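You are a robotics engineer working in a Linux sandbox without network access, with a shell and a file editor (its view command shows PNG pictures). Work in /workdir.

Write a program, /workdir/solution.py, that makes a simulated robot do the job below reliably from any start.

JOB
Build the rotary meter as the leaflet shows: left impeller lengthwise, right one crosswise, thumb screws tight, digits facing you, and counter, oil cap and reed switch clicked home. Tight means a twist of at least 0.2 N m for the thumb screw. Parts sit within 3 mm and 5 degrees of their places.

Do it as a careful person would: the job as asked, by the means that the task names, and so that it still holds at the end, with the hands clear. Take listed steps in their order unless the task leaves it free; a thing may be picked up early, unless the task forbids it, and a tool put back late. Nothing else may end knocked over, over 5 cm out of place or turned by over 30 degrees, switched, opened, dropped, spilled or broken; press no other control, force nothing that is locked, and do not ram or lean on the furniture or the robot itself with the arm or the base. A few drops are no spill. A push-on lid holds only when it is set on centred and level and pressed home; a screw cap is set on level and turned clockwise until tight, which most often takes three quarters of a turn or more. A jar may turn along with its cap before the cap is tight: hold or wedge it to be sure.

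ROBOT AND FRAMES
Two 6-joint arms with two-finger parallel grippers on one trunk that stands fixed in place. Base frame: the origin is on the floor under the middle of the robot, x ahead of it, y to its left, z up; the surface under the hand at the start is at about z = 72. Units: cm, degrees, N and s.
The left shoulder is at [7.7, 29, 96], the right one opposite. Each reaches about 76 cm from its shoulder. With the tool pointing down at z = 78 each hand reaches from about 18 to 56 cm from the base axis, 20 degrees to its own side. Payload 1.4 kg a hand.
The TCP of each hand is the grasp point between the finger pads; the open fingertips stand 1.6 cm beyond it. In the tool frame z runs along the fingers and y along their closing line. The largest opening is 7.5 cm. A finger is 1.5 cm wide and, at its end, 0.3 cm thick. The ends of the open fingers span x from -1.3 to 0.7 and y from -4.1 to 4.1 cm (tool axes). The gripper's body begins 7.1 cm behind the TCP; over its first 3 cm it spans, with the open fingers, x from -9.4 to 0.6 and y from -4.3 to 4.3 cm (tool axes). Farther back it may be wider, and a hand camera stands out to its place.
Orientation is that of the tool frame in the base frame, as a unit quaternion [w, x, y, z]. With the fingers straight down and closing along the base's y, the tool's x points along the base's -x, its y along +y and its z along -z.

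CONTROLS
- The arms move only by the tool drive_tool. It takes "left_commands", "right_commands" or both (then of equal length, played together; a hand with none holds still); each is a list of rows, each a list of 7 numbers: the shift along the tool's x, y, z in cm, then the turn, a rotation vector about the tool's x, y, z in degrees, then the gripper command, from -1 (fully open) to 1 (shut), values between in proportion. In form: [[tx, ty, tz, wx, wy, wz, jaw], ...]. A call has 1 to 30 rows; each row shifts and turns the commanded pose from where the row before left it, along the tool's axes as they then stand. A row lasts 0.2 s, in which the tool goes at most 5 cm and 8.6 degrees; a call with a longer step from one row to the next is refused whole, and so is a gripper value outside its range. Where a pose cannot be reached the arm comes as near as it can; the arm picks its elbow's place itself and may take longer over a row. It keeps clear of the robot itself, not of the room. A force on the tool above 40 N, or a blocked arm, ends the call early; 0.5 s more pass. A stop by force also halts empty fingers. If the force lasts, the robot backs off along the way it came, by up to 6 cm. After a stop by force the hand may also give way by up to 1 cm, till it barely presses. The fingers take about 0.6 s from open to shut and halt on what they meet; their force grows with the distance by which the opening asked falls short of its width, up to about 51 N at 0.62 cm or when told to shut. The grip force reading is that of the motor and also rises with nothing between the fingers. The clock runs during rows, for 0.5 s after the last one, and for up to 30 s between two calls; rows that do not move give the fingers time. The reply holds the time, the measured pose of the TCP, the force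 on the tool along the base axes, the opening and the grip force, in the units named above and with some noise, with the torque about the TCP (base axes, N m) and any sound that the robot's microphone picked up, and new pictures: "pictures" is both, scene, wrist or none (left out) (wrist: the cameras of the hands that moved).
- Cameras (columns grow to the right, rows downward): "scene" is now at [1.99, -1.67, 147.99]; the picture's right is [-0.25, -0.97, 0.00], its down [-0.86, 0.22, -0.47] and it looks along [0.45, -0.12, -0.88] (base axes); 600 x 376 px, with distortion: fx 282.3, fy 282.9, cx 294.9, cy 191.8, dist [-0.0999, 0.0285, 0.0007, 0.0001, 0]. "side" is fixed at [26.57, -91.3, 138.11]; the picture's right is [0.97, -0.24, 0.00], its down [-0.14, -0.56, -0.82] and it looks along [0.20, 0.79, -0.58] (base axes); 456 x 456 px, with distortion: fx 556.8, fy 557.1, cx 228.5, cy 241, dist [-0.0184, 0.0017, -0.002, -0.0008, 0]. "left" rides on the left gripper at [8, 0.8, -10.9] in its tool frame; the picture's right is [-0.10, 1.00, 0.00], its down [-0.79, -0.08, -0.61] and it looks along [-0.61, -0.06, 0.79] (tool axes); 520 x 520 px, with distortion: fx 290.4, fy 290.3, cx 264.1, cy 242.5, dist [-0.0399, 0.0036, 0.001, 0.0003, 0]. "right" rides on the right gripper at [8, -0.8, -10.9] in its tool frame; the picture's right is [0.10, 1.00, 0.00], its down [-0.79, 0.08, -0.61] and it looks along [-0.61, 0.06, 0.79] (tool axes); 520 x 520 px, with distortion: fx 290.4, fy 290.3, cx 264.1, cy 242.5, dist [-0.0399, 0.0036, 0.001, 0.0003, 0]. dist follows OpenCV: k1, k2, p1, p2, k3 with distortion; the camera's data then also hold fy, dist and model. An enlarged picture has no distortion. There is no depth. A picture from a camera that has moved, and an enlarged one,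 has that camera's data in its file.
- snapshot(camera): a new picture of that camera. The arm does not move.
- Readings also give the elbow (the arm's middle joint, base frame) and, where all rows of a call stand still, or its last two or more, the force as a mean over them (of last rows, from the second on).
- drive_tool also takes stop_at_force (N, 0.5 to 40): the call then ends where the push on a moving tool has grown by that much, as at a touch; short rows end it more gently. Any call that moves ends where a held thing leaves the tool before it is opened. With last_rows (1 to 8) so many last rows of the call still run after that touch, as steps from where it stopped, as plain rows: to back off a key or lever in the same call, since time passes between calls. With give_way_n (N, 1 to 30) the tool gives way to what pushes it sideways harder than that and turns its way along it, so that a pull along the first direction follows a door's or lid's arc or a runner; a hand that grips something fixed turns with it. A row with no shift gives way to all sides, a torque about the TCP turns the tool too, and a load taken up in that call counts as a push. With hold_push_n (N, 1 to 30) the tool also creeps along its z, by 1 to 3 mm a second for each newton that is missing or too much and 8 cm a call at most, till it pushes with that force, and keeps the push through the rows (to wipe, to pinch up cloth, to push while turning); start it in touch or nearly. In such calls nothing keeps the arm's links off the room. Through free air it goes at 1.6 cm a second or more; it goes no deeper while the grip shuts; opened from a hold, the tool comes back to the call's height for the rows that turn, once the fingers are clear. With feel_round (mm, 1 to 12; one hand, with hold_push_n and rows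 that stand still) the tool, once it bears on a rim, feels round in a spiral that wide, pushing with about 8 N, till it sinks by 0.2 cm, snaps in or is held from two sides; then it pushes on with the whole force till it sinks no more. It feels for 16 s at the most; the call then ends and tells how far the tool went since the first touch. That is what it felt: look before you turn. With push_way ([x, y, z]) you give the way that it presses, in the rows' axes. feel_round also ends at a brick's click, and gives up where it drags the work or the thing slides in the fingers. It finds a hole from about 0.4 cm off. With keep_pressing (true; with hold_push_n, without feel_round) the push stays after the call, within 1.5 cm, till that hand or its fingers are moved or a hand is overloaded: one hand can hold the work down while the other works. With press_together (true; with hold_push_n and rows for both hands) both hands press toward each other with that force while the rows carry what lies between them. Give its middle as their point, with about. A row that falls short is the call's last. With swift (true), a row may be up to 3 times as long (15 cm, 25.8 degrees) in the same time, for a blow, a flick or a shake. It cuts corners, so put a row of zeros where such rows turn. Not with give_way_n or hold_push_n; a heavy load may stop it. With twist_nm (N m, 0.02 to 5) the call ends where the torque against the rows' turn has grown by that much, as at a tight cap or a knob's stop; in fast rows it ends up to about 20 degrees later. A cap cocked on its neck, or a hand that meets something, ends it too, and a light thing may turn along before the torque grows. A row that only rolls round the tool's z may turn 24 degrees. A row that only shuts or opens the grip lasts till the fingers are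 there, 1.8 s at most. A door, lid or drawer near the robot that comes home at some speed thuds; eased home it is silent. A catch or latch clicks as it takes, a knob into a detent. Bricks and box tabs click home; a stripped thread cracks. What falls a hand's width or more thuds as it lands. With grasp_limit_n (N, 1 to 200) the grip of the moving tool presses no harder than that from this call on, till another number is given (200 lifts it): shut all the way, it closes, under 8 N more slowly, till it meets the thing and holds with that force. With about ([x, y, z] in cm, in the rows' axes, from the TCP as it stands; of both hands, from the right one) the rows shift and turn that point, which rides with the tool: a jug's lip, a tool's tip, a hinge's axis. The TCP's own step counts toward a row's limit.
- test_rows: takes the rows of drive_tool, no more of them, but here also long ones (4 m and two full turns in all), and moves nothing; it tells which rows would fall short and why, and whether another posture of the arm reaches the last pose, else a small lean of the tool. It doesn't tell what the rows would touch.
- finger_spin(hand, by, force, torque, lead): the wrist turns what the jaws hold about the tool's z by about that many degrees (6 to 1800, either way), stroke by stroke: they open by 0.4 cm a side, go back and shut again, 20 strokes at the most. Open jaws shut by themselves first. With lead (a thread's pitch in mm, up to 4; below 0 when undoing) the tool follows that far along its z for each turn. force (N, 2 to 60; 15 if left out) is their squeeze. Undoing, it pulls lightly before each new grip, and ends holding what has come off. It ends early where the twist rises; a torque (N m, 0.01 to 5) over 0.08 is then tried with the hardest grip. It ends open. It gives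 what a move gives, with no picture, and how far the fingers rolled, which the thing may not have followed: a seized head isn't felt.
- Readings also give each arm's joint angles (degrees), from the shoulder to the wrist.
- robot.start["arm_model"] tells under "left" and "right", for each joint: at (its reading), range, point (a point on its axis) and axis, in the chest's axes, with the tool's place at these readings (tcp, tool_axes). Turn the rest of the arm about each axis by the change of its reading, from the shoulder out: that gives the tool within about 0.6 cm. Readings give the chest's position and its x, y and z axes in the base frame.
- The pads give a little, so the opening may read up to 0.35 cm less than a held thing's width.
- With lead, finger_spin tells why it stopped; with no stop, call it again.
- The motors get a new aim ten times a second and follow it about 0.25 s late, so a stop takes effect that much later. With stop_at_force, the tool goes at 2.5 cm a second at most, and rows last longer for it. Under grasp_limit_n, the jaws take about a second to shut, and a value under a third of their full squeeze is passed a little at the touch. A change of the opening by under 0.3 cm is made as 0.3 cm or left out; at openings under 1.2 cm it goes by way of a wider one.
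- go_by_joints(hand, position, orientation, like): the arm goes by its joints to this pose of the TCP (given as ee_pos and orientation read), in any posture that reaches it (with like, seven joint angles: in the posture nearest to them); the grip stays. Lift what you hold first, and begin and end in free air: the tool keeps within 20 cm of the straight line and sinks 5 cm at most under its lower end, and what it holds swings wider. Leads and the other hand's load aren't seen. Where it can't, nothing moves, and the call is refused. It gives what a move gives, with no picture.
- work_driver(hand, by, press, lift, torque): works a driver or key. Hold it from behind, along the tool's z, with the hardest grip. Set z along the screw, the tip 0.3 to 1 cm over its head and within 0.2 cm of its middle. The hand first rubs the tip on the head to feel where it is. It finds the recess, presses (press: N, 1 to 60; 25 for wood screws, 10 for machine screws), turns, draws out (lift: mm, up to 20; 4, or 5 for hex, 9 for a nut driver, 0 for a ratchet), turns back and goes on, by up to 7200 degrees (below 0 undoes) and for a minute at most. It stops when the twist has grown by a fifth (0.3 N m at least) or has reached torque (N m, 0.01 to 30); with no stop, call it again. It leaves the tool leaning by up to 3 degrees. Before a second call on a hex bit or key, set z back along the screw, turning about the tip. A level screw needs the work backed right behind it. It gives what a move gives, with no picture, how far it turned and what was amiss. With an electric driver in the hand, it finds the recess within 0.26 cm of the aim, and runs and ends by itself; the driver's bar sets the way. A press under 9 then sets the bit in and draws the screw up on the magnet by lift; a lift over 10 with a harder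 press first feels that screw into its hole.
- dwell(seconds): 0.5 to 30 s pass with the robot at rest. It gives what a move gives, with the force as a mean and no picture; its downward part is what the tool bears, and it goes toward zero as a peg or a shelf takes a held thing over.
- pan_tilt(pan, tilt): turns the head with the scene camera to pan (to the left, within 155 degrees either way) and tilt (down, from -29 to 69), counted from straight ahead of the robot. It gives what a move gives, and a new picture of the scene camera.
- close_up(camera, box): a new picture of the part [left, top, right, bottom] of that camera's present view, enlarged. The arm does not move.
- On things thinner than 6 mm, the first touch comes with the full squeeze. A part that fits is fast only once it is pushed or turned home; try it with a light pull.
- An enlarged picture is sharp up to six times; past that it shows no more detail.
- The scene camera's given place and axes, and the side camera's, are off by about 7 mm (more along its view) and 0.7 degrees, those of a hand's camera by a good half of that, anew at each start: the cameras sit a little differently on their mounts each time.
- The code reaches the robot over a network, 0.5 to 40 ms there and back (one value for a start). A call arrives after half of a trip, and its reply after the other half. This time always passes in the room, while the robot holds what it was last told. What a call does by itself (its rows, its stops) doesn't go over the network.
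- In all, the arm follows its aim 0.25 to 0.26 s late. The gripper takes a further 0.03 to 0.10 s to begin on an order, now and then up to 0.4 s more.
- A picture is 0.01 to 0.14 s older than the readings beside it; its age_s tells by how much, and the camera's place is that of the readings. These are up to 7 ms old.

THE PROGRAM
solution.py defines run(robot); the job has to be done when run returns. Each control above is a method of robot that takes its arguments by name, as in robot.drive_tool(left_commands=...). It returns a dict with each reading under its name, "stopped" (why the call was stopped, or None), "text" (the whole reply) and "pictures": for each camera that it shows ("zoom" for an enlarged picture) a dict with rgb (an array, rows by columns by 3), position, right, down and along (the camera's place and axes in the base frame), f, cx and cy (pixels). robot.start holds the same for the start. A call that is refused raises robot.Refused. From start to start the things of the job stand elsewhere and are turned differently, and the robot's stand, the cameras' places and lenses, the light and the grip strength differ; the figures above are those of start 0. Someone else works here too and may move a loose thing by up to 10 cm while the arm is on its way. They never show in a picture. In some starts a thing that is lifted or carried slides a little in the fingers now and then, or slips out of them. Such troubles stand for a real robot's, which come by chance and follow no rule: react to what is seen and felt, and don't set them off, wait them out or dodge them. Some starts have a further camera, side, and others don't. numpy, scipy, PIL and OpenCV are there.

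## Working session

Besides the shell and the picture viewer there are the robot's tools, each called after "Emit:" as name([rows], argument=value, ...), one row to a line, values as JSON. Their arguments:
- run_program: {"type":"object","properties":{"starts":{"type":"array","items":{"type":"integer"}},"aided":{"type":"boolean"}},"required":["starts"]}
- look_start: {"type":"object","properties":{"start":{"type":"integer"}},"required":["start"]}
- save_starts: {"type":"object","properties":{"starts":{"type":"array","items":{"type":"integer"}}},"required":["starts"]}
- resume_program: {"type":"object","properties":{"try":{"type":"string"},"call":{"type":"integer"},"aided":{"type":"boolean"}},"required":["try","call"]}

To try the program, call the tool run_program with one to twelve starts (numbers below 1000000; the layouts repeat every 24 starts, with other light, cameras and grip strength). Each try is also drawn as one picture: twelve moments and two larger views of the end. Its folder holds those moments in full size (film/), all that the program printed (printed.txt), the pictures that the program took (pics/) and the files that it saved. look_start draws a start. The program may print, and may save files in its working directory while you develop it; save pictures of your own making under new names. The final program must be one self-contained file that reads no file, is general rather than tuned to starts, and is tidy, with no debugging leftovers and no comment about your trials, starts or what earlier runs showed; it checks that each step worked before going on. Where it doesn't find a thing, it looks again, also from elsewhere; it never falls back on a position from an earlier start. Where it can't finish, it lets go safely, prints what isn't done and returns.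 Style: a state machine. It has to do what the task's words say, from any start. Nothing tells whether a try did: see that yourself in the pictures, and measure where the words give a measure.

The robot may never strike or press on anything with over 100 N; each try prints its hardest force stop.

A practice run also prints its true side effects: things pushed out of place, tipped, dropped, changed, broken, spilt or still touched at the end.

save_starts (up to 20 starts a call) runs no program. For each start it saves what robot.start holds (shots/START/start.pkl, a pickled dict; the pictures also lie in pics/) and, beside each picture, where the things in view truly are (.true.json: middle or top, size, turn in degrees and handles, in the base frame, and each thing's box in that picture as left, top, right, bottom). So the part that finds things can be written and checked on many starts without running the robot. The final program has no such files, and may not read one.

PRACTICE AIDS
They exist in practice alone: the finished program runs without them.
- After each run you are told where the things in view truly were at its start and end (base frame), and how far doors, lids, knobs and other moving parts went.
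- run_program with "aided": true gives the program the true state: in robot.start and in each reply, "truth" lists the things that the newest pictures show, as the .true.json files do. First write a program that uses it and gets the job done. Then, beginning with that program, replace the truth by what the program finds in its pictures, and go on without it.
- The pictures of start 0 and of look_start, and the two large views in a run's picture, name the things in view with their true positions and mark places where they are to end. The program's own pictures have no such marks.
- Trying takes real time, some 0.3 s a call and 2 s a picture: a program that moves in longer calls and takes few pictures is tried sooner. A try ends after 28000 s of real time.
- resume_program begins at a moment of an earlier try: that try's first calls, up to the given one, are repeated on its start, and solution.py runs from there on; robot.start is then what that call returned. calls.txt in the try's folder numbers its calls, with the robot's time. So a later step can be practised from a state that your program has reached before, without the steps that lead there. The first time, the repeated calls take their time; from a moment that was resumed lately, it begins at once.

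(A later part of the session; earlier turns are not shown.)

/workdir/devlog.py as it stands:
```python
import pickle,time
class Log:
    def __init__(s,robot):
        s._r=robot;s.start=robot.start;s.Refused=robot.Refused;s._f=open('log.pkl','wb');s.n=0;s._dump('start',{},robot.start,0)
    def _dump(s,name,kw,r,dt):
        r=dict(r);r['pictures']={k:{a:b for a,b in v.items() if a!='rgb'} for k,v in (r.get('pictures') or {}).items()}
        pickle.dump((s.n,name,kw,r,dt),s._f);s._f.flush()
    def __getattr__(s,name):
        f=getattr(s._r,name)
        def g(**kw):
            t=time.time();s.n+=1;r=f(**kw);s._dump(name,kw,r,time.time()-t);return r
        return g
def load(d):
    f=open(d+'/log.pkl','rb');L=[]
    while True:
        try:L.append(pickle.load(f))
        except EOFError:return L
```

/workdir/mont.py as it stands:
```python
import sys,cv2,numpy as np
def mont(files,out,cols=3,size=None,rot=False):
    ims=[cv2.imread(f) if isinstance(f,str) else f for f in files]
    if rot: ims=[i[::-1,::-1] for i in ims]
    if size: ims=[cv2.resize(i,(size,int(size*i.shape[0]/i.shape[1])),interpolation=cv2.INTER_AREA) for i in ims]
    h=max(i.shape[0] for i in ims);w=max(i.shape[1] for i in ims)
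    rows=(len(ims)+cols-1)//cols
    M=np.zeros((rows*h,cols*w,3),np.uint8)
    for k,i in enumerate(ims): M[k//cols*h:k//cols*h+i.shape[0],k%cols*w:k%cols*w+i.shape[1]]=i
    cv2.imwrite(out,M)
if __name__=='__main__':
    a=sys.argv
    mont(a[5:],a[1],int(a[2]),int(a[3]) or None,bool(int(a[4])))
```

View /tmp/m.png

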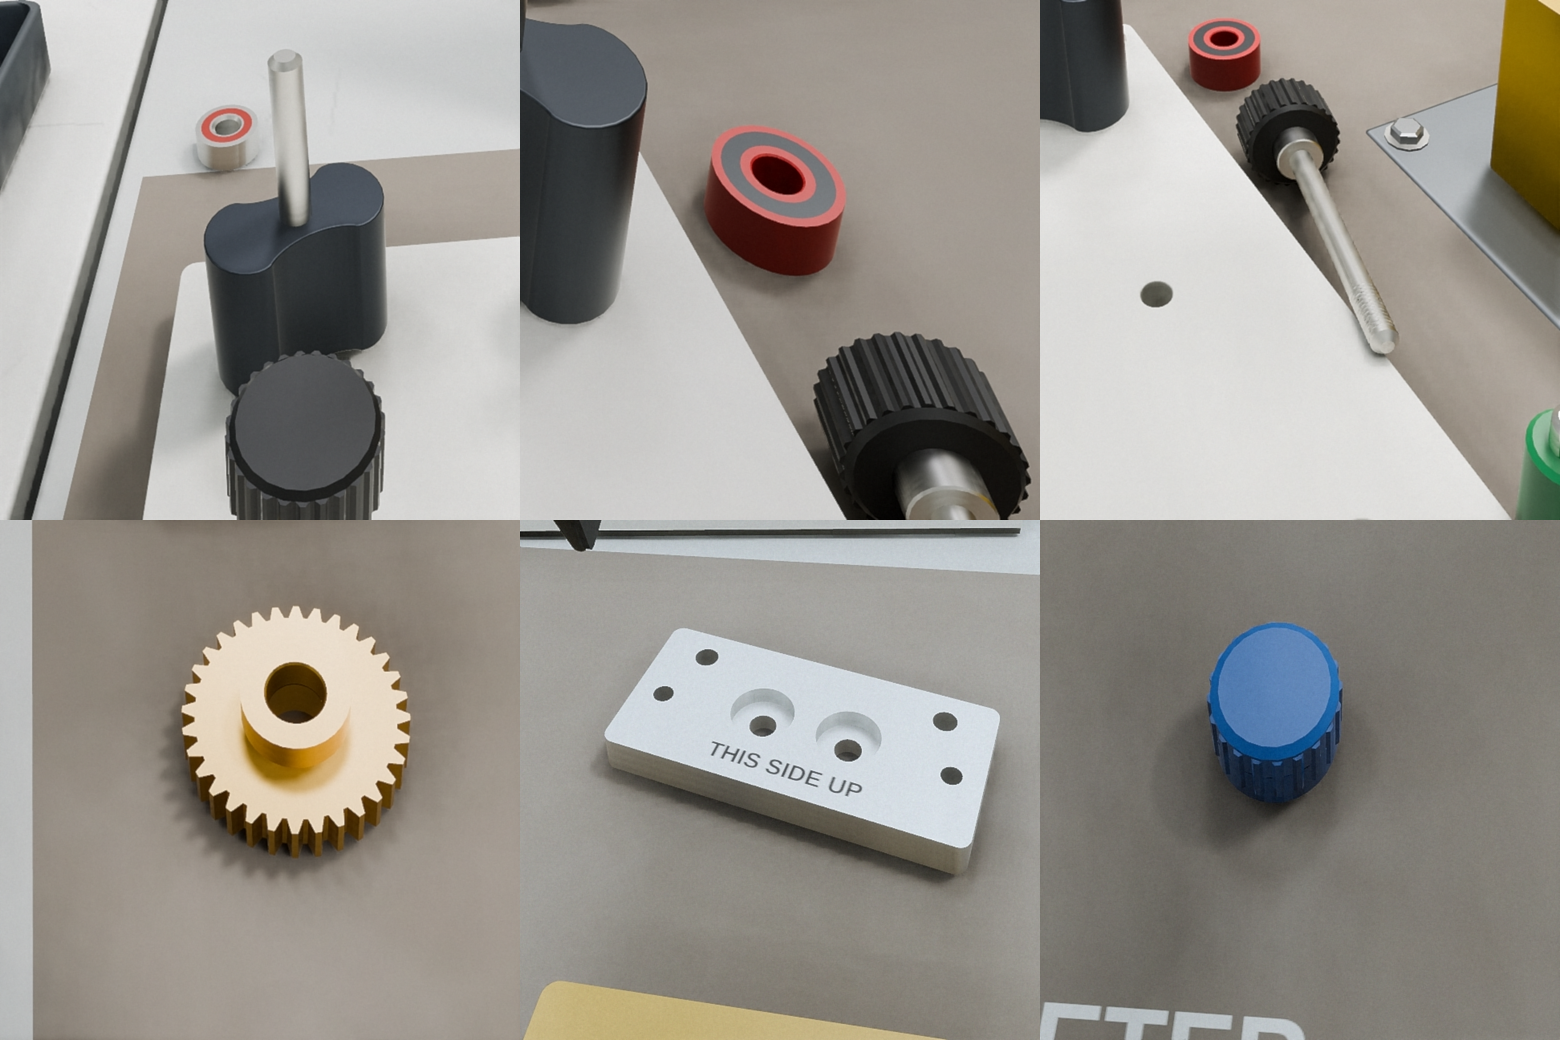

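View /tmp/m2.png

```text
The path /tmp/m2.png does not exist. Please provide a valid path.
```

```bash
cd /workdir; P=runs/007_start0/pics; python3 mont.py /tmp/m.png 2 0 0 $P/00[789]_zoom.png $P/010_zoom.png; ls $P | grep -v json | tr '\n' ' '; python3 -c "
from devlog import load
print([(n,a[:4],round(dt,1)) for n,a,kw,r,dt in load('runs/007_start0')])"
```

```text
000_left.png 000_right.png 000_scene.png 000_side.png 004_scene.png 006_scene.png 007_zoom.png 008_zoom.png 009_zoom.png 010_zoom.png 013_left.png 014_zoom.png 015_zoom.png 019_left.png 020_zoom.png 023_left.png 024_zoom.png 029_right.png 033_right.png 034_zoom.png 037_right.png 041_right.png 042_zoom.png [(0, 'star', 0), (1, 'driv', 1.8), (2, 'driv', 2.2), (3, 'pan_', 2.8), (4, 'dwel', 0.7), (5, 'snap', 0.9), (6, 'clos', 0.7), (7, 'clos', 0.6), (8, 'clos', 0.6), (9, 'clos', 0.6), (10, 'driv', 2.0), (11, 'dwel', 0.6), (12, 'snap', 1.7), (13, 'clos', 1.0), (15, 'clos', 0.8), (16, 'driv', 0.9), (17, 'dwel', 1.3), (18, 'snap', 1.4), (19, 'clos', 0.7), (22, 'driv', 1.2), (23, 'dwel', 0.7), (24, 'snap', 1.4), (25, 'clos', 0.6), (27, 'driv', 1.6), (28, 'driv', 2.9), (29, 'dwel', 0.7), (30, 'snap', 1.3), (32, 'driv', 1.1), (33, 'dwel', 1.3), (34, 'snap', 2.0), (36, 'clos', 1.2), (37, 'driv', 2.0), (38, 'dwel', 0.7), (39, 'snap', 2.7), (41, 'driv', 2.2), (42, 'dwel', 1.8), (43, 'snap', 1.4), (44, 'clos', 0.9)]
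```

View /tmp/m.png

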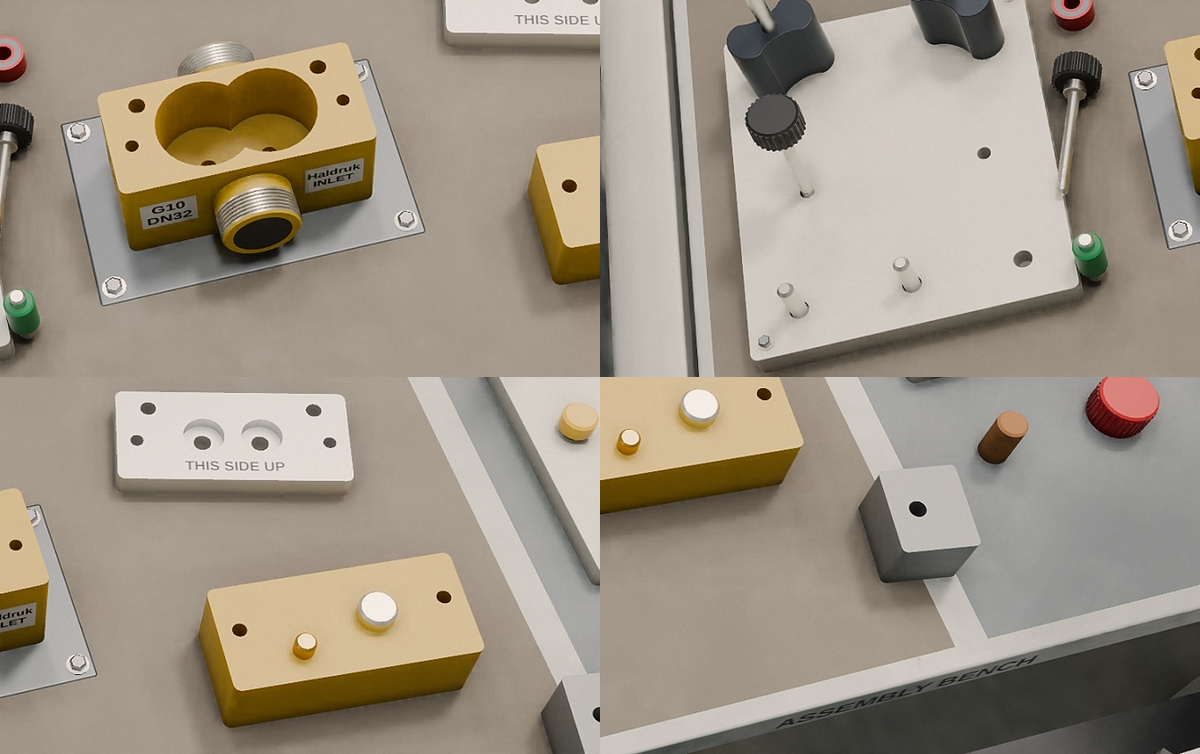

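```bash
mkdir -p /workdir/src /workdir/exp; cd /workdir; cat > src/a_geom.py <<'E'
import itertools

import cv2
import numpy as np
from scipy.spatial import ConvexHull
from scipy.spatial.transform import Rotation

DEG = np.pi / 180
UP = np.array([0.0, 0.0, 1.0])


# ---------------------------------------------------------------------------
# Poses: 4 x 4 matrices, lengths in cm, angles in radians
# ---------------------------------------------------------------------------

def pose(position=(0, 0, 0), rotation=None):
    result = np.eye(4)
    result[:3, 3] = position
    if rotation is not None:
        result[:3, :3] = rotation
    return result


def shift(x=0.0, y=0.0, z=0.0):
    return pose((x, y, z))


def turn(axis, angle):
    """Turn about the x, y or z axis; an array of angles gives an array of poses."""
    angle = np.asarray(angle, float)
    i, j = {"x": (1, 2), "y": (2, 0), "z": (0, 1)}[axis]
    result = np.tile(np.eye(4), angle.shape + (1, 1))
    result[..., i, i] = result[..., j, j] = np.cos(angle)
    result[..., j, i] = np.sin(angle)
    result[..., i, j] = -np.sin(angle)
    return result


def inverse(frame):
    return np.linalg.inv(frame)


def apply(frame, points):
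    """Points given in a frame (or in each of several frames), in the outer frame."""
    points = np.asarray(points, float)
    if points.ndim == 1:
        return frame[..., :3, :3] @ points + frame[..., :3, 3]
    return points @ np.swapaxes(frame[..., :3, :3], -1, -2) + frame[..., None, :3, 3]


def nudge(step):
    """The pose made of a shift step[:3] and a rotation vector step[3:]."""
    return pose(step[:3], cv2.Rodrigues(np.array(step[3:], float))[0])


def step_of(frame):
    """The reverse of nudge."""
    return np.r_[frame[:3, 3], Rotation.from_matrix(frame[:3, :3]).as_rotvec()]


def gap_between(start, end):
    """Shift and rotation vector from one pose to another, along the outer axes."""
    spin = Rotation.from_matrix(end[:3, :3] @ start[:3, :3].T).as_rotvec()
    return np.r_[end[:3, 3] - start[:3, 3], spin]


def length(vectors):
    return np.linalg.norm(vectors, axis=-1)


def unit(vectors):
    return vectors / np.maximum(length(vectors), 1e-12)[..., None]


def wrap(angle, period=2 * np.pi):
    return (angle + period / 2) % period - period / 2


def yaw_of(frame):
    return np.arctan2(frame[1, 0], frame[0, 0])


def tilt_of(frame):
    return np.arccos(np.clip(frame[2, 2], -1, 1))


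E
cat > src/b_kin.py <<'E'
# ---------------------------------------------------------------------------
# Kinematics of one arm
# ---------------------------------------------------------------------------

class Linkage:
    """Joints: swing, shoulder, elbow, wrist pitch, wrist yaw, roll; alike for both arms."""

    SHOULDER, UPPER, FORE, FORE_SIDE, WRIST, HAND, CRANK = 2.0, 26.4, 24.5, 6.0, 7.39, 16.64, 4.4
    TOOL = pose((HAND, 0, -CRANK), [[0, 0, 1], [0, 1, 0], [-1, 0, 0]])
    LOW = np.array([-140, -80, 24, -84, -82, -113]) * DEG
    HIGH = np.array([140, 110, 165, 84, 82, 113]) * DEG

    def __init__(self, start, side):
        chest = pose(start["chest position"], np.array(start["chest axes"]).T)
        points = apply(chest, start["arm_model"][side]["point"])
        self.base = np.r_[points[0, :2], points[1, 2]]
        self.mirror = 1 if side == "right" else -1

    def from_reading(self, angles):
        swing, shoulder, _, elbow, pitch, yaw, roll = angles
        return np.array([self.mirror * swing, shoulder, elbow, pitch,
                         self.mirror * (90 - yaw), self.mirror * roll]) * DEG

    def frames(self, q):
        """The frame after each joint, and that of the tool."""
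        q = np.moveaxis(np.asarray(q), -1, 0)
        links = (pose(self.base) @ turn("z", q[0]),
                 shift(self.SHOULDER) @ turn("y", q[1]),
                 shift(z=self.UPPER) @ turn("y", q[2] - np.pi / 2),
                 shift(self.FORE, 0, self.FORE_SIDE) @ turn("y", q[3]),
                 shift(self.WRIST) @ turn("z", q[4]),
                 turn("x", q[5]),
                 self.TOOL)
        return list(itertools.accumulate(links, np.matmul))

    def tool(self, q):
        return self.frames(q)[-1]

    def jacobian(self, q, point=(0, 0, 0)):
        """Shift of a point of the tool and turn of the tool per radian of each joint."""
        frames = self.frames(q)
        axes = np.array([frame[:3, k] for frame, k in zip(frames, (2, 1, 1, 1, 2, 0))])
        levers = apply(frames[-1], point) - np.array([frame[:3, 3] for frame in frames[:6]])
        return np.vstack([np.cross(axes, levers).T, axes.T])

    def joints(self, tool):
        """Joint angles for one or many tool poses; beyond its reach the arm comes out straight."""
        hand = tool @ inverse(self.TOOL)
        wrist = hand[..., :3, 3] - self.base
        swing = np.arctan2(wrist[..., 1], wrist[..., 0])
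        local = turn("z", -swing) @ hand
        yaw = np.arcsin(np.clip(local[..., 1, 0], -1, 1))
        dip = np.arctan2(-local[..., 2, 0], local[..., 0, 0])
        roll = np.arctan2(-local[..., 1, 2], local[..., 1, 1])
        out = np.hypot(wrist[..., 0], wrist[..., 1]) - self.SHOULDER - self.WRIST * np.cos(dip)
        up = wrist[..., 2] + self.WRIST * np.sin(dip)
        fore = np.hypot(self.FORE, self.FORE_SIDE)
        bend = np.arccos(np.clip((out ** 2 + up ** 2 - self.UPPER ** 2 - fore ** 2)
                                 / (2 * self.UPPER * fore), -1, 1))
        shoulder = np.arctan2(out, up) - np.arctan2(fore * np.sin(bend), self.UPPER + fore * np.cos(bend))
        elbow = bend + np.arctan2(self.FORE_SIDE, self.FORE)
        return np.stack([swing, shoulder, elbow, dip + np.pi / 2 - shoulder - elbow, yaw, roll], -1)

    def margin(self, q):
        """How far the joints are from the nearest end of their working range."""
        return np.minimum(q - self.LOW, self.HIGH - q).min(-1)


E
cat > exp/simple.py <<'E'
DOWN=pose(rotation=np.diag([-1.,1,-1]))
def tp(p,yaw=0,pitch=0,side=0): return pose(p)@turn('z',yaw*DEG)@turn('y',-pitch*DEG)@turn('x',side*DEG)@DOWN
def read_tool(r,h):
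    q=r[h+'_orientation'];return pose(r[h+'_ee_pos'],Rotation.from_quat([*q[1:],q[0]]).as_matrix())
class SArm:
    def __init__(s,robot,h):
        s.robot=robot;s.h=h;s.k=Linkage(robot.start,h);s.T=read_tool(robot.start,h);s.q=s.k.joints(s.T);s.jaw=-1
    def play(s,Q,**kw):
        rows=[]
        for q in Q:
            T=s.k.tool(q);d=step_of(inverse(s.T)@T);rows.append([*map(float,d[:3]),*map(float,d[3:]/DEG),s.jaw]);s.T=T;s.q=q
        for i in range(0,len(rows),30): r=s.robot.drive_tool(**{s.h+'_commands':rows[i:i+30]},**(kw if i+30>=len(rows) else {}))
        s.r=r;return r
    def goq(s,q,wait=3,**kw):
        n=1
        while True:
            Q=np.linspace(s.q,q,n+1);T=s.k.tool(Q);D=np.array([step_of(inverse(a)@b) for a,b in zip(T,T[1:])])
            if length(D[:,:3]).max()<4.8 and length(D[:,3:]).max()<8.3*DEG:break
            n+=1
        return s.play(list(Q[1:])+[q]*wait,**kw)
    def go(s,T,**kw):
        q=s.k.joints(T)
        assert s.k.margin(q)>0,q/DEG
        return s.goq(q,**kw)
def px(p,P):
    d=np.array(P)-p['position']
    return p['cx']+p['f']*d@p['right']/(d@p['along']),p['cy']+p['f']*d@p['down']/(d@p['along'])
def campose(p): return pose(p['position'],Rotation.from_matrix(np.array([p['right'],p['down'],p['along']]).T).as_matrix())
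def body_from_truth(tr):
    P=[t for t in tr if t['name']=='dowel pin'];y=P[0]['yaw']*DEG;R=turn('z',y)
    t=min(P,key=lambda t:np.array(t['centre'])@R[:3,0])
    return pose([*t['centre'][:2],72])@R@shift(29,3.5)
E
cat > exp/e1.py <<'E'
def run(robot):
    robot=Log(robot)
    A={h:SArm(robot,h) for h in('left','right')}
    B=body_from_truth(robot.start['truth']);c=apply(B,(0,0,5))
    rng=np.random.default_rng(int(abs(robot.start['pictures']['left']['cx'])*10))
    park={h:np.array([-75*a.k.mirror,-20,110,70,0,0])*DEG for h,a in A.items()}
    for h,a in A.items(): a.goq(park[h],0)
    for h,a in A.items():
        p0=robot.start['pictures'][h];X=inverse(read_tool(robot.start,h))@campose(p0)
        az=np.arctan2(*(c-a.k.base)[1::-1])/DEG
        n=0
        while n<22:
            T=tp(c+[rng.uniform(-10,8),rng.uniform(-12,12),rng.uniform(12,20)],az+rng.uniform(-100,100),rng.uniform(-25,60),rng.uniform(-15,15))
            q=a.k.joints(T);d=apply(inverse(T@X),c);u,v=p0['cx']+p0['f']*d[0]/d[2],p0['cy']+p0['f']*d[1]/d[2]
            if a.k.margin(q)<2*DEG or not(170<u<350 and 70<v<170) or (T@X)[2,3]<89:continue
            n+=1;a.goq(q,4)
            hh=int(10*p0['f']/d[2]);u=int(np.clip(u,hh,520-hh));v=int(np.clip(v,hh,520-hh))
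            robot.close_up(camera=h,box=[u-hh,v-hh,u+hh,v+hh])
        a.goq(np.r_[a.q[0],park[h][1:]],0);a.goq(park[h],0)
    if 'side' in robot.start['pictures']:
        a=A['right'];p=robot.start['pictures']['side'];robot.pan_tilt(pan=-25,tilt=50)
        for jaw,T in ((-1,tp((40,-20,92),0,0)),(0,tp((40,-20,92),-70,0)),(0.7,tp((40,-20,95),0,0,-35)),(0,tp((55,-25,100),10,80,0)),(0,tp((55,-25,100),10,80,0)@turn('z',90*DEG))):
            a.jaw=jaw;a.go(T);u,v=px(p,apply(T,(0,0,-7)))
            robot.close_up(camera='side',box=[int(np.clip(x,0,456)) for x in (u-110,v-110,u+110,v+110)])
            ps=robot.snapshot(camera='scene')['pictures']['scene'];u,v=px(ps,apply(T,(0,0,-7)))
            robot.close_up(camera='scene',box=[int(x) for x in (u-88,v-55,u+88,v+55)])
E
cat > build.py <<'E'
import sys,glob
parts=sorted(glob.glob('/workdir/src/*.py'))
s=''.join(open(f).read() for f in parts)
for f in sys.argv[1:]: s+='\n'+open(f).read()
open('/workdir/solution.py','w').write(s.rstrip()+'\n')
open('/workdir/lib.py','w').write(''.join(open(f).read() for f in parts)+'\n'+open('/workdir/exp/simple.py').read())
compile(s,'solution.py','exec')
E
python3 build.py devlog.py exp/simple.py exp/e1.py; cat > /tmp/a.py <<'E'
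import sys;sys.path.insert(0,'/workdir')
from lib import *;import pickle
np.set_printoptions(precision=2,suppress=True,linewidth=200)
E=[]
for s in range(24):
    st=pickle.load(open(f'shots/{s}/start.pkl','rb'))
    for h in('left','right'):
        k=Linkage(st,h);q=k.from_reading(st['arm_model'][h]['at']);T=read_tool(st,h)
        g=gap_between(k.tool(q),T);E.append(np.r_[g[:3],g[3:]/DEG,abs(k.joints(k.tool(q))-q).max(),abs(k.base)])
    if s%4==1:print(s,st['head pan, tilt'],st['left_ee_pos'],st['right_ee_pos'],[(v['rgb'].shape[:2],v['f']) for v in st['pictures'].values()],(inverse(T)@campose(st['pictures'][h]))[:3,3])
print(np.mean(E,0),np.std(E,0),sep='\n')
E
python3 /tmp/a.py
```

```text
1 [-38.7, 55.2] [28.93, 41.29, 95.23] [36.72, -26.46, 95.53] [((376, 600), 284.4), ((520, 520), 290.4), ((520, 520), 290.4), ((456, 456), 539.3)] [  8.01  -0.81 -10.89]
5 [-5.9, 62.6] [31.43, 11.61, 95.48] [31.57, -10.6, 98.45] [((376, 600), 340.9), ((520, 520), 290.4), ((520, 520), 290.4), ((456, 456), 450.4)] [  8.05  -0.84 -10.88]
9 [35.6, 57.6] [25.62, 35.99, 102.84] [27.1, 2.17, 95.61] [((376, 600), 314.7), ((520, 520), 290.4), ((520, 520), 290.4), ((456, 456), 474.4)] [  8.06  -0.77 -10.87]
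13 [-16.0, 67.5] [32.16, 10.41, 95.51] [28.28, -18.44, 100.4] [((376, 600), 255.2), ((520, 520), 290.4), ((520, 520), 290.4), ((456, 456), 480.4)] [  7.95  -0.82 -10.88]
17 [-27.4, 60.3] [26.37, 5.61, 95.65] [30.08, -26.34, 98.45] [((376, 600), 257.8), ((520, 520), 290.4), ((520, 520), 290.4), ((456, 456), 517.1)] [  8.01  -0.85 -10.84]
21 [-10.2, 56.3] [32.04, 8.04, 95.74] [31.08, -12.54, 95.5] [((376, 600), 268.2), ((520, 520), 290.4), ((520, 520), 290.4), ((456, 456), 499.7)] [  8.03  -0.75 -10.88]
[-0.   -0.01  0.   -0.01  0.01 -0.01  0.    6.   30.   96.  ]
[0.02 0.02 0.02 0.04 0.04 0.04 0.   0.02 0.01 0.01]
```

Emit:
run_program(starts=[0,5,12], aided=true)

```text
start 0: the program crashed; ended at 152 s after 103 calls; force stops 0; side effects: none; picture: runs/008_start0/film.png
truly, at the start (base frame, cm): impeller middle [55.5, 15.0, 77.6], turned -65.0 degrees; dowel pin middle [41.5, 16.0, 74.2], turned -90.0 degrees; ball bearing middle [64.5, 17.8, 72.6], turned -167.0 degrees; timing gear middle [28.4, -3.6, 72.7], turned 30.0 degrees; impeller middle [55.5, 6.0, 77.6], turned -125.0 degrees; dowel pin middle [41.5, 10.5, 74.2], turned -90.0 degrees; ball bearing middle [28.6, 16.5, 72.6], turned 9.0 degrees; timing gear middle [34.8, 16.7, 72.7], turned -134.0 degrees; head plate middle [52.8, -30.2, 72.7], turned -105.0 degrees; magnet coupling middle [56.5, 0.0, 72.6], turned -107.0 degrees; gear cover middle [38.9, -30.9, 74.4], turned 86.0 degrees; thumb screw middle [48.1, 14.8, 76.6], turned -90.0 degrees; thumb screw middle [48.4, 1.4, 73.5], turned 74.0 degrees; oil cap middle [29.6, -14.9, 72.9], turned 25.0 degrees; counter middle [30.8, -41.9, 73.8], turned -8.0 degrees; reed switch middle [40.5, 1.7, 74.0], turned -144.0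 degrees
truly, at the end (base frame, cm): impeller middle [55.5, 15.0, 77.6], turned -65.0 degrees; dowel pin middle [41.5, 16.0, 74.2], turned -90.0 degrees; ball bearing middle [64.5, 17.8, 72.6], turned -167.0 degrees; timing gear middle [28.4, -3.6, 72.7], turned 30.0 degrees; impeller middle [55.5, 6.0, 77.6], turned -125.0 degrees; dowel pin middle [41.5, 10.5, 74.2], turned -90.0 degrees; ball bearing middle [28.6, 16.5, 72.6], turned 9.0 degrees; timing gear middle [34.8, 16.7, 72.7], turned -134.0 degrees; head plate middle [52.8, -30.2, 72.7], turned -105.0 degrees; magnet coupling middle [56.5, 0.0, 72.6], turned -107.0 degrees; gear cover middle [38.9, -30.9, 74.4], turned 86.0 degrees; thumb screw middle [48.1, 14.8, 76.6], turned -90.0 degrees; thumb screw middle [48.4, 1.4, 73.5], turned 74.0 degrees; oil cap middle [29.6, -14.9, 72.9], turned 25.0 degrees; counter middle [30.8, -41.9, 73.8], turned -8.0 degrees; reed switch middle [40.5, 1.7, 74.0], turned -144.0 degrees
Traceback (most recent call last):
  File "solution.py", line 229, in run
    a.jaw=jaw;a.go(T);u,v=px(p,apply(T,(0,0,-7)))
              ~~~~^^^
  File "solution.py", line 196, in go
    assert s.k.margin(q)>0,q/DEG
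           ^^^^^^^^^^^^^^^
AssertionError: [ 26.98202168  43.34761867  59.37808465  94.89892189 -30.73992975
  31.86232731]

start 5: the program crashed; ended at 171 s after 103 calls; force stops 0; side effects: none; picture: runs/008_start5/film.png
truly, at the start (base frame, cm): impeller middle [55.5, 20.0, 77.6], turned -65.0 degrees; dowel pin middle [41.5, 21.0, 74.2], turned -90.0 degrees; ball bearing middle [28.5, 6.1, 72.6], turned 143.0 degrees; timing gear middle [26.8, -1.6, 72.7], turned 135.0 degrees; impeller middle [49.8, 5.2, 76.7], turned -62.0 degrees; dowel pin middle [41.5, 15.5, 74.2], turned -90.0 degrees; ball bearing middle [38.9, 2.1, 72.6], turned -33.0 degrees; timing gear middle [33.7, 0.4, 72.7], turned 57.0 degrees; head plate middle [65.6, -33.1, 72.7], turned -178.0 degrees; magnet coupling middle [48.7, -17.8, 72.6], turned 103.0 degrees; gear cover middle [40.9, -27.6, 74.4], turned -129.0 degrees; thumb screw middle [48.1, 19.8, 76.6], turned -90.0 degrees; thumb screw middle [48.1, 10.8, 76.6], turned -90.0 degrees; oil cap middle [35.0, -15.2, 72.9], turned -88.0 degrees; counter middle [28.6, -21.5, 73.8], turned -77.0 degrees; reed switch middle [44.3, 4.1, 74.0], turned 83.0 degrees
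truly, at the end (base frame, cm): impeller middle [55.5, 20.0, 77.6], turned -65.0 degrees; dowel pin middle [41.5, 21.0, 74.2], turned -90.0 degrees; ball bearing middle [28.5, 6.1, 72.6], turned 143.0 degrees; timing gear middle [26.8, -1.6, 72.7], turned 135.0 degrees; impeller middle [49.8, 5.2, 76.7], turned -62.0 degrees; dowel pin middle [41.5, 15.5, 74.2], turned -90.0 degrees; ball bearing middle [38.9, 2.1, 72.6], turned -33.0 degrees; timing gear middle [33.7, 0.4, 72.7], turned 57.0 degrees; head plate middle [65.6, -33.1, 72.7], turned -178.0 degrees; magnet coupling middle [48.7, -17.8, 72.6], turned 103.0 degrees; gear cover middle [40.9, -27.6, 74.4], turned -129.0 degrees; thumb screw middle [48.1, 19.8, 76.6], turned -90.0 degrees; thumb screw middle [48.1, 10.8, 76.6], turned -90.0 degrees; oil cap middle [35.0, -15.2, 72.9], turned -88.0 degrees; counter middle [28.6, -21.5, 73.8], turned -77.0 degrees; reed switch middle [44.3, 4.1, 74.0], turned 83.0 degrees
Traceback (most recent call last):
  File "solution.py", line 229, in run
    a.jaw=jaw;a.go(T);u,v=px(p,apply(T,(0,0,-7)))
              ~~~~^^^
  File "solution.py", line 196, in go
    assert s.k.margin(q)>0,q/DEG
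           ^^^^^^^^^^^^^^^
AssertionError: [ 26.94483398  43.29090242  59.42822613  94.8844133  -30.7511829
  31.82108655]

start 12: the program crashed; ended at 175 s after 103 calls; force stops 0; side effects: none; picture: runs/008_start12/film.png
truly, at the start (base frame, cm): impeller middle [51.6, 33.9, 75.0], turned -174.0 degrees; dowel pin middle [41.5, 26.0, 74.2], turned -90.0 degrees; ball bearing middle [31.9, 11.1, 72.6], turned -71.0 degrees; timing gear middle [33.4, 23.8, 72.7], turned 55.0 degrees; impeller middle [56.7, 1.4, 76.7], turned 62.0 degrees; dowel pin middle [41.5, 20.5, 74.2], turned -90.0 degrees; ball bearing middle [33.6, -2.0, 72.6], turned -154.0 degrees; timing gear middle [55.2, -10.8, 72.7], turned 111.0 degrees; head plate middle [54.3, -26.5, 72.7], turned -102.0 degrees; magnet coupling middle [38.6, -10.7, 72.6], turned 20.0 degrees; gear cover middle [43.8, -28.5, 74.4], turned 73.0 degrees; thumb screw middle [46.9, 29.1, 73.8], turned 166.0 degrees; thumb screw middle [43.2, 10.7, 72.8], turned 96.0 degrees; oil cap middle [28.3, -1.6, 72.9], turned 147.0 degrees; counter middle [31.4, -17.1, 73.8], turned -83.0 degrees; reed switch middle [37.0, 2.5, 74.0], turned 39.0 degrees
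truly, at the end (base frame, cm): impeller middle [51.6, 33.9, 75.0], turned -174.0 degrees; dowel pin middle [41.5, 26.0, 74.2], turned -90.0 degrees; ball bearing middle [31.9, 11.1, 72.6], turned -71.0 degrees; timing gear middle [33.4, 23.8, 72.7], turned 55.0 degrees; impeller middle [56.7, 1.4, 76.7], turned 62.0 degrees; dowel pin middle [41.5, 20.5, 74.2], turned -90.0 degrees; ball bearing middle [33.6, -2.0, 72.6], turned -154.0 degrees; timing gear middle [55.2, -10.8, 72.7], turned 111.0 degrees; head plate middle [54.3, -26.5, 72.7], turned -102.0 degrees; magnet coupling middle [38.6, -10.7, 72.6], turned 20.0 degrees; gear cover middle [43.8, -28.5, 74.4], turned 73.0 degrees; thumb screw middle [46.9, 29.1, 73.8], turned 166.0 degrees; thumb screw middle [43.2, 10.7, 72.8], turned 96.0 degrees; oil cap middle [28.3, -1.6, 72.9], turned 147.0 degrees; counter middle [31.4, -17.1, 73.8], turned -83.0 degrees; reed switch middle [37.0, 2.5, 74.0], turned 39.0 degrees
Traceback (most recent call last):
  File "solution.py", line 229, in run
    a.jaw=jaw;a.go(T);u,v=px(p,apply(T,(0,0,-7)))
              ~~~~^^^
  File "solution.py", line 196, in go
    assert s.k.margin(q)>0,q/DEG
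           ^^^^^^^^^^^^^^^
AssertionError: [ 26.9822381   43.281462    59.42360397  94.9196819  -30.73986422
  31.86256729]
```

```bash
cd /workdir; F=($(ls runs/008_start0/pics/*zoom.png)); G=($(ls runs/008_start12/pics/*zoom.png)); echo ${#F[@]}; python3 mont.py /tmp/m.png 4 330 1 ${F[1]} ${F[5]} ${F[25]} ${F[30]} ${G[2]} ${G[8]} ${G[27]} ${G[33]}; python3 mont.py /tmp/m2.png 2 0 0 ${F[44]} ${F[45]} ${F[46]} ${F[47]}
```

```text
48
```

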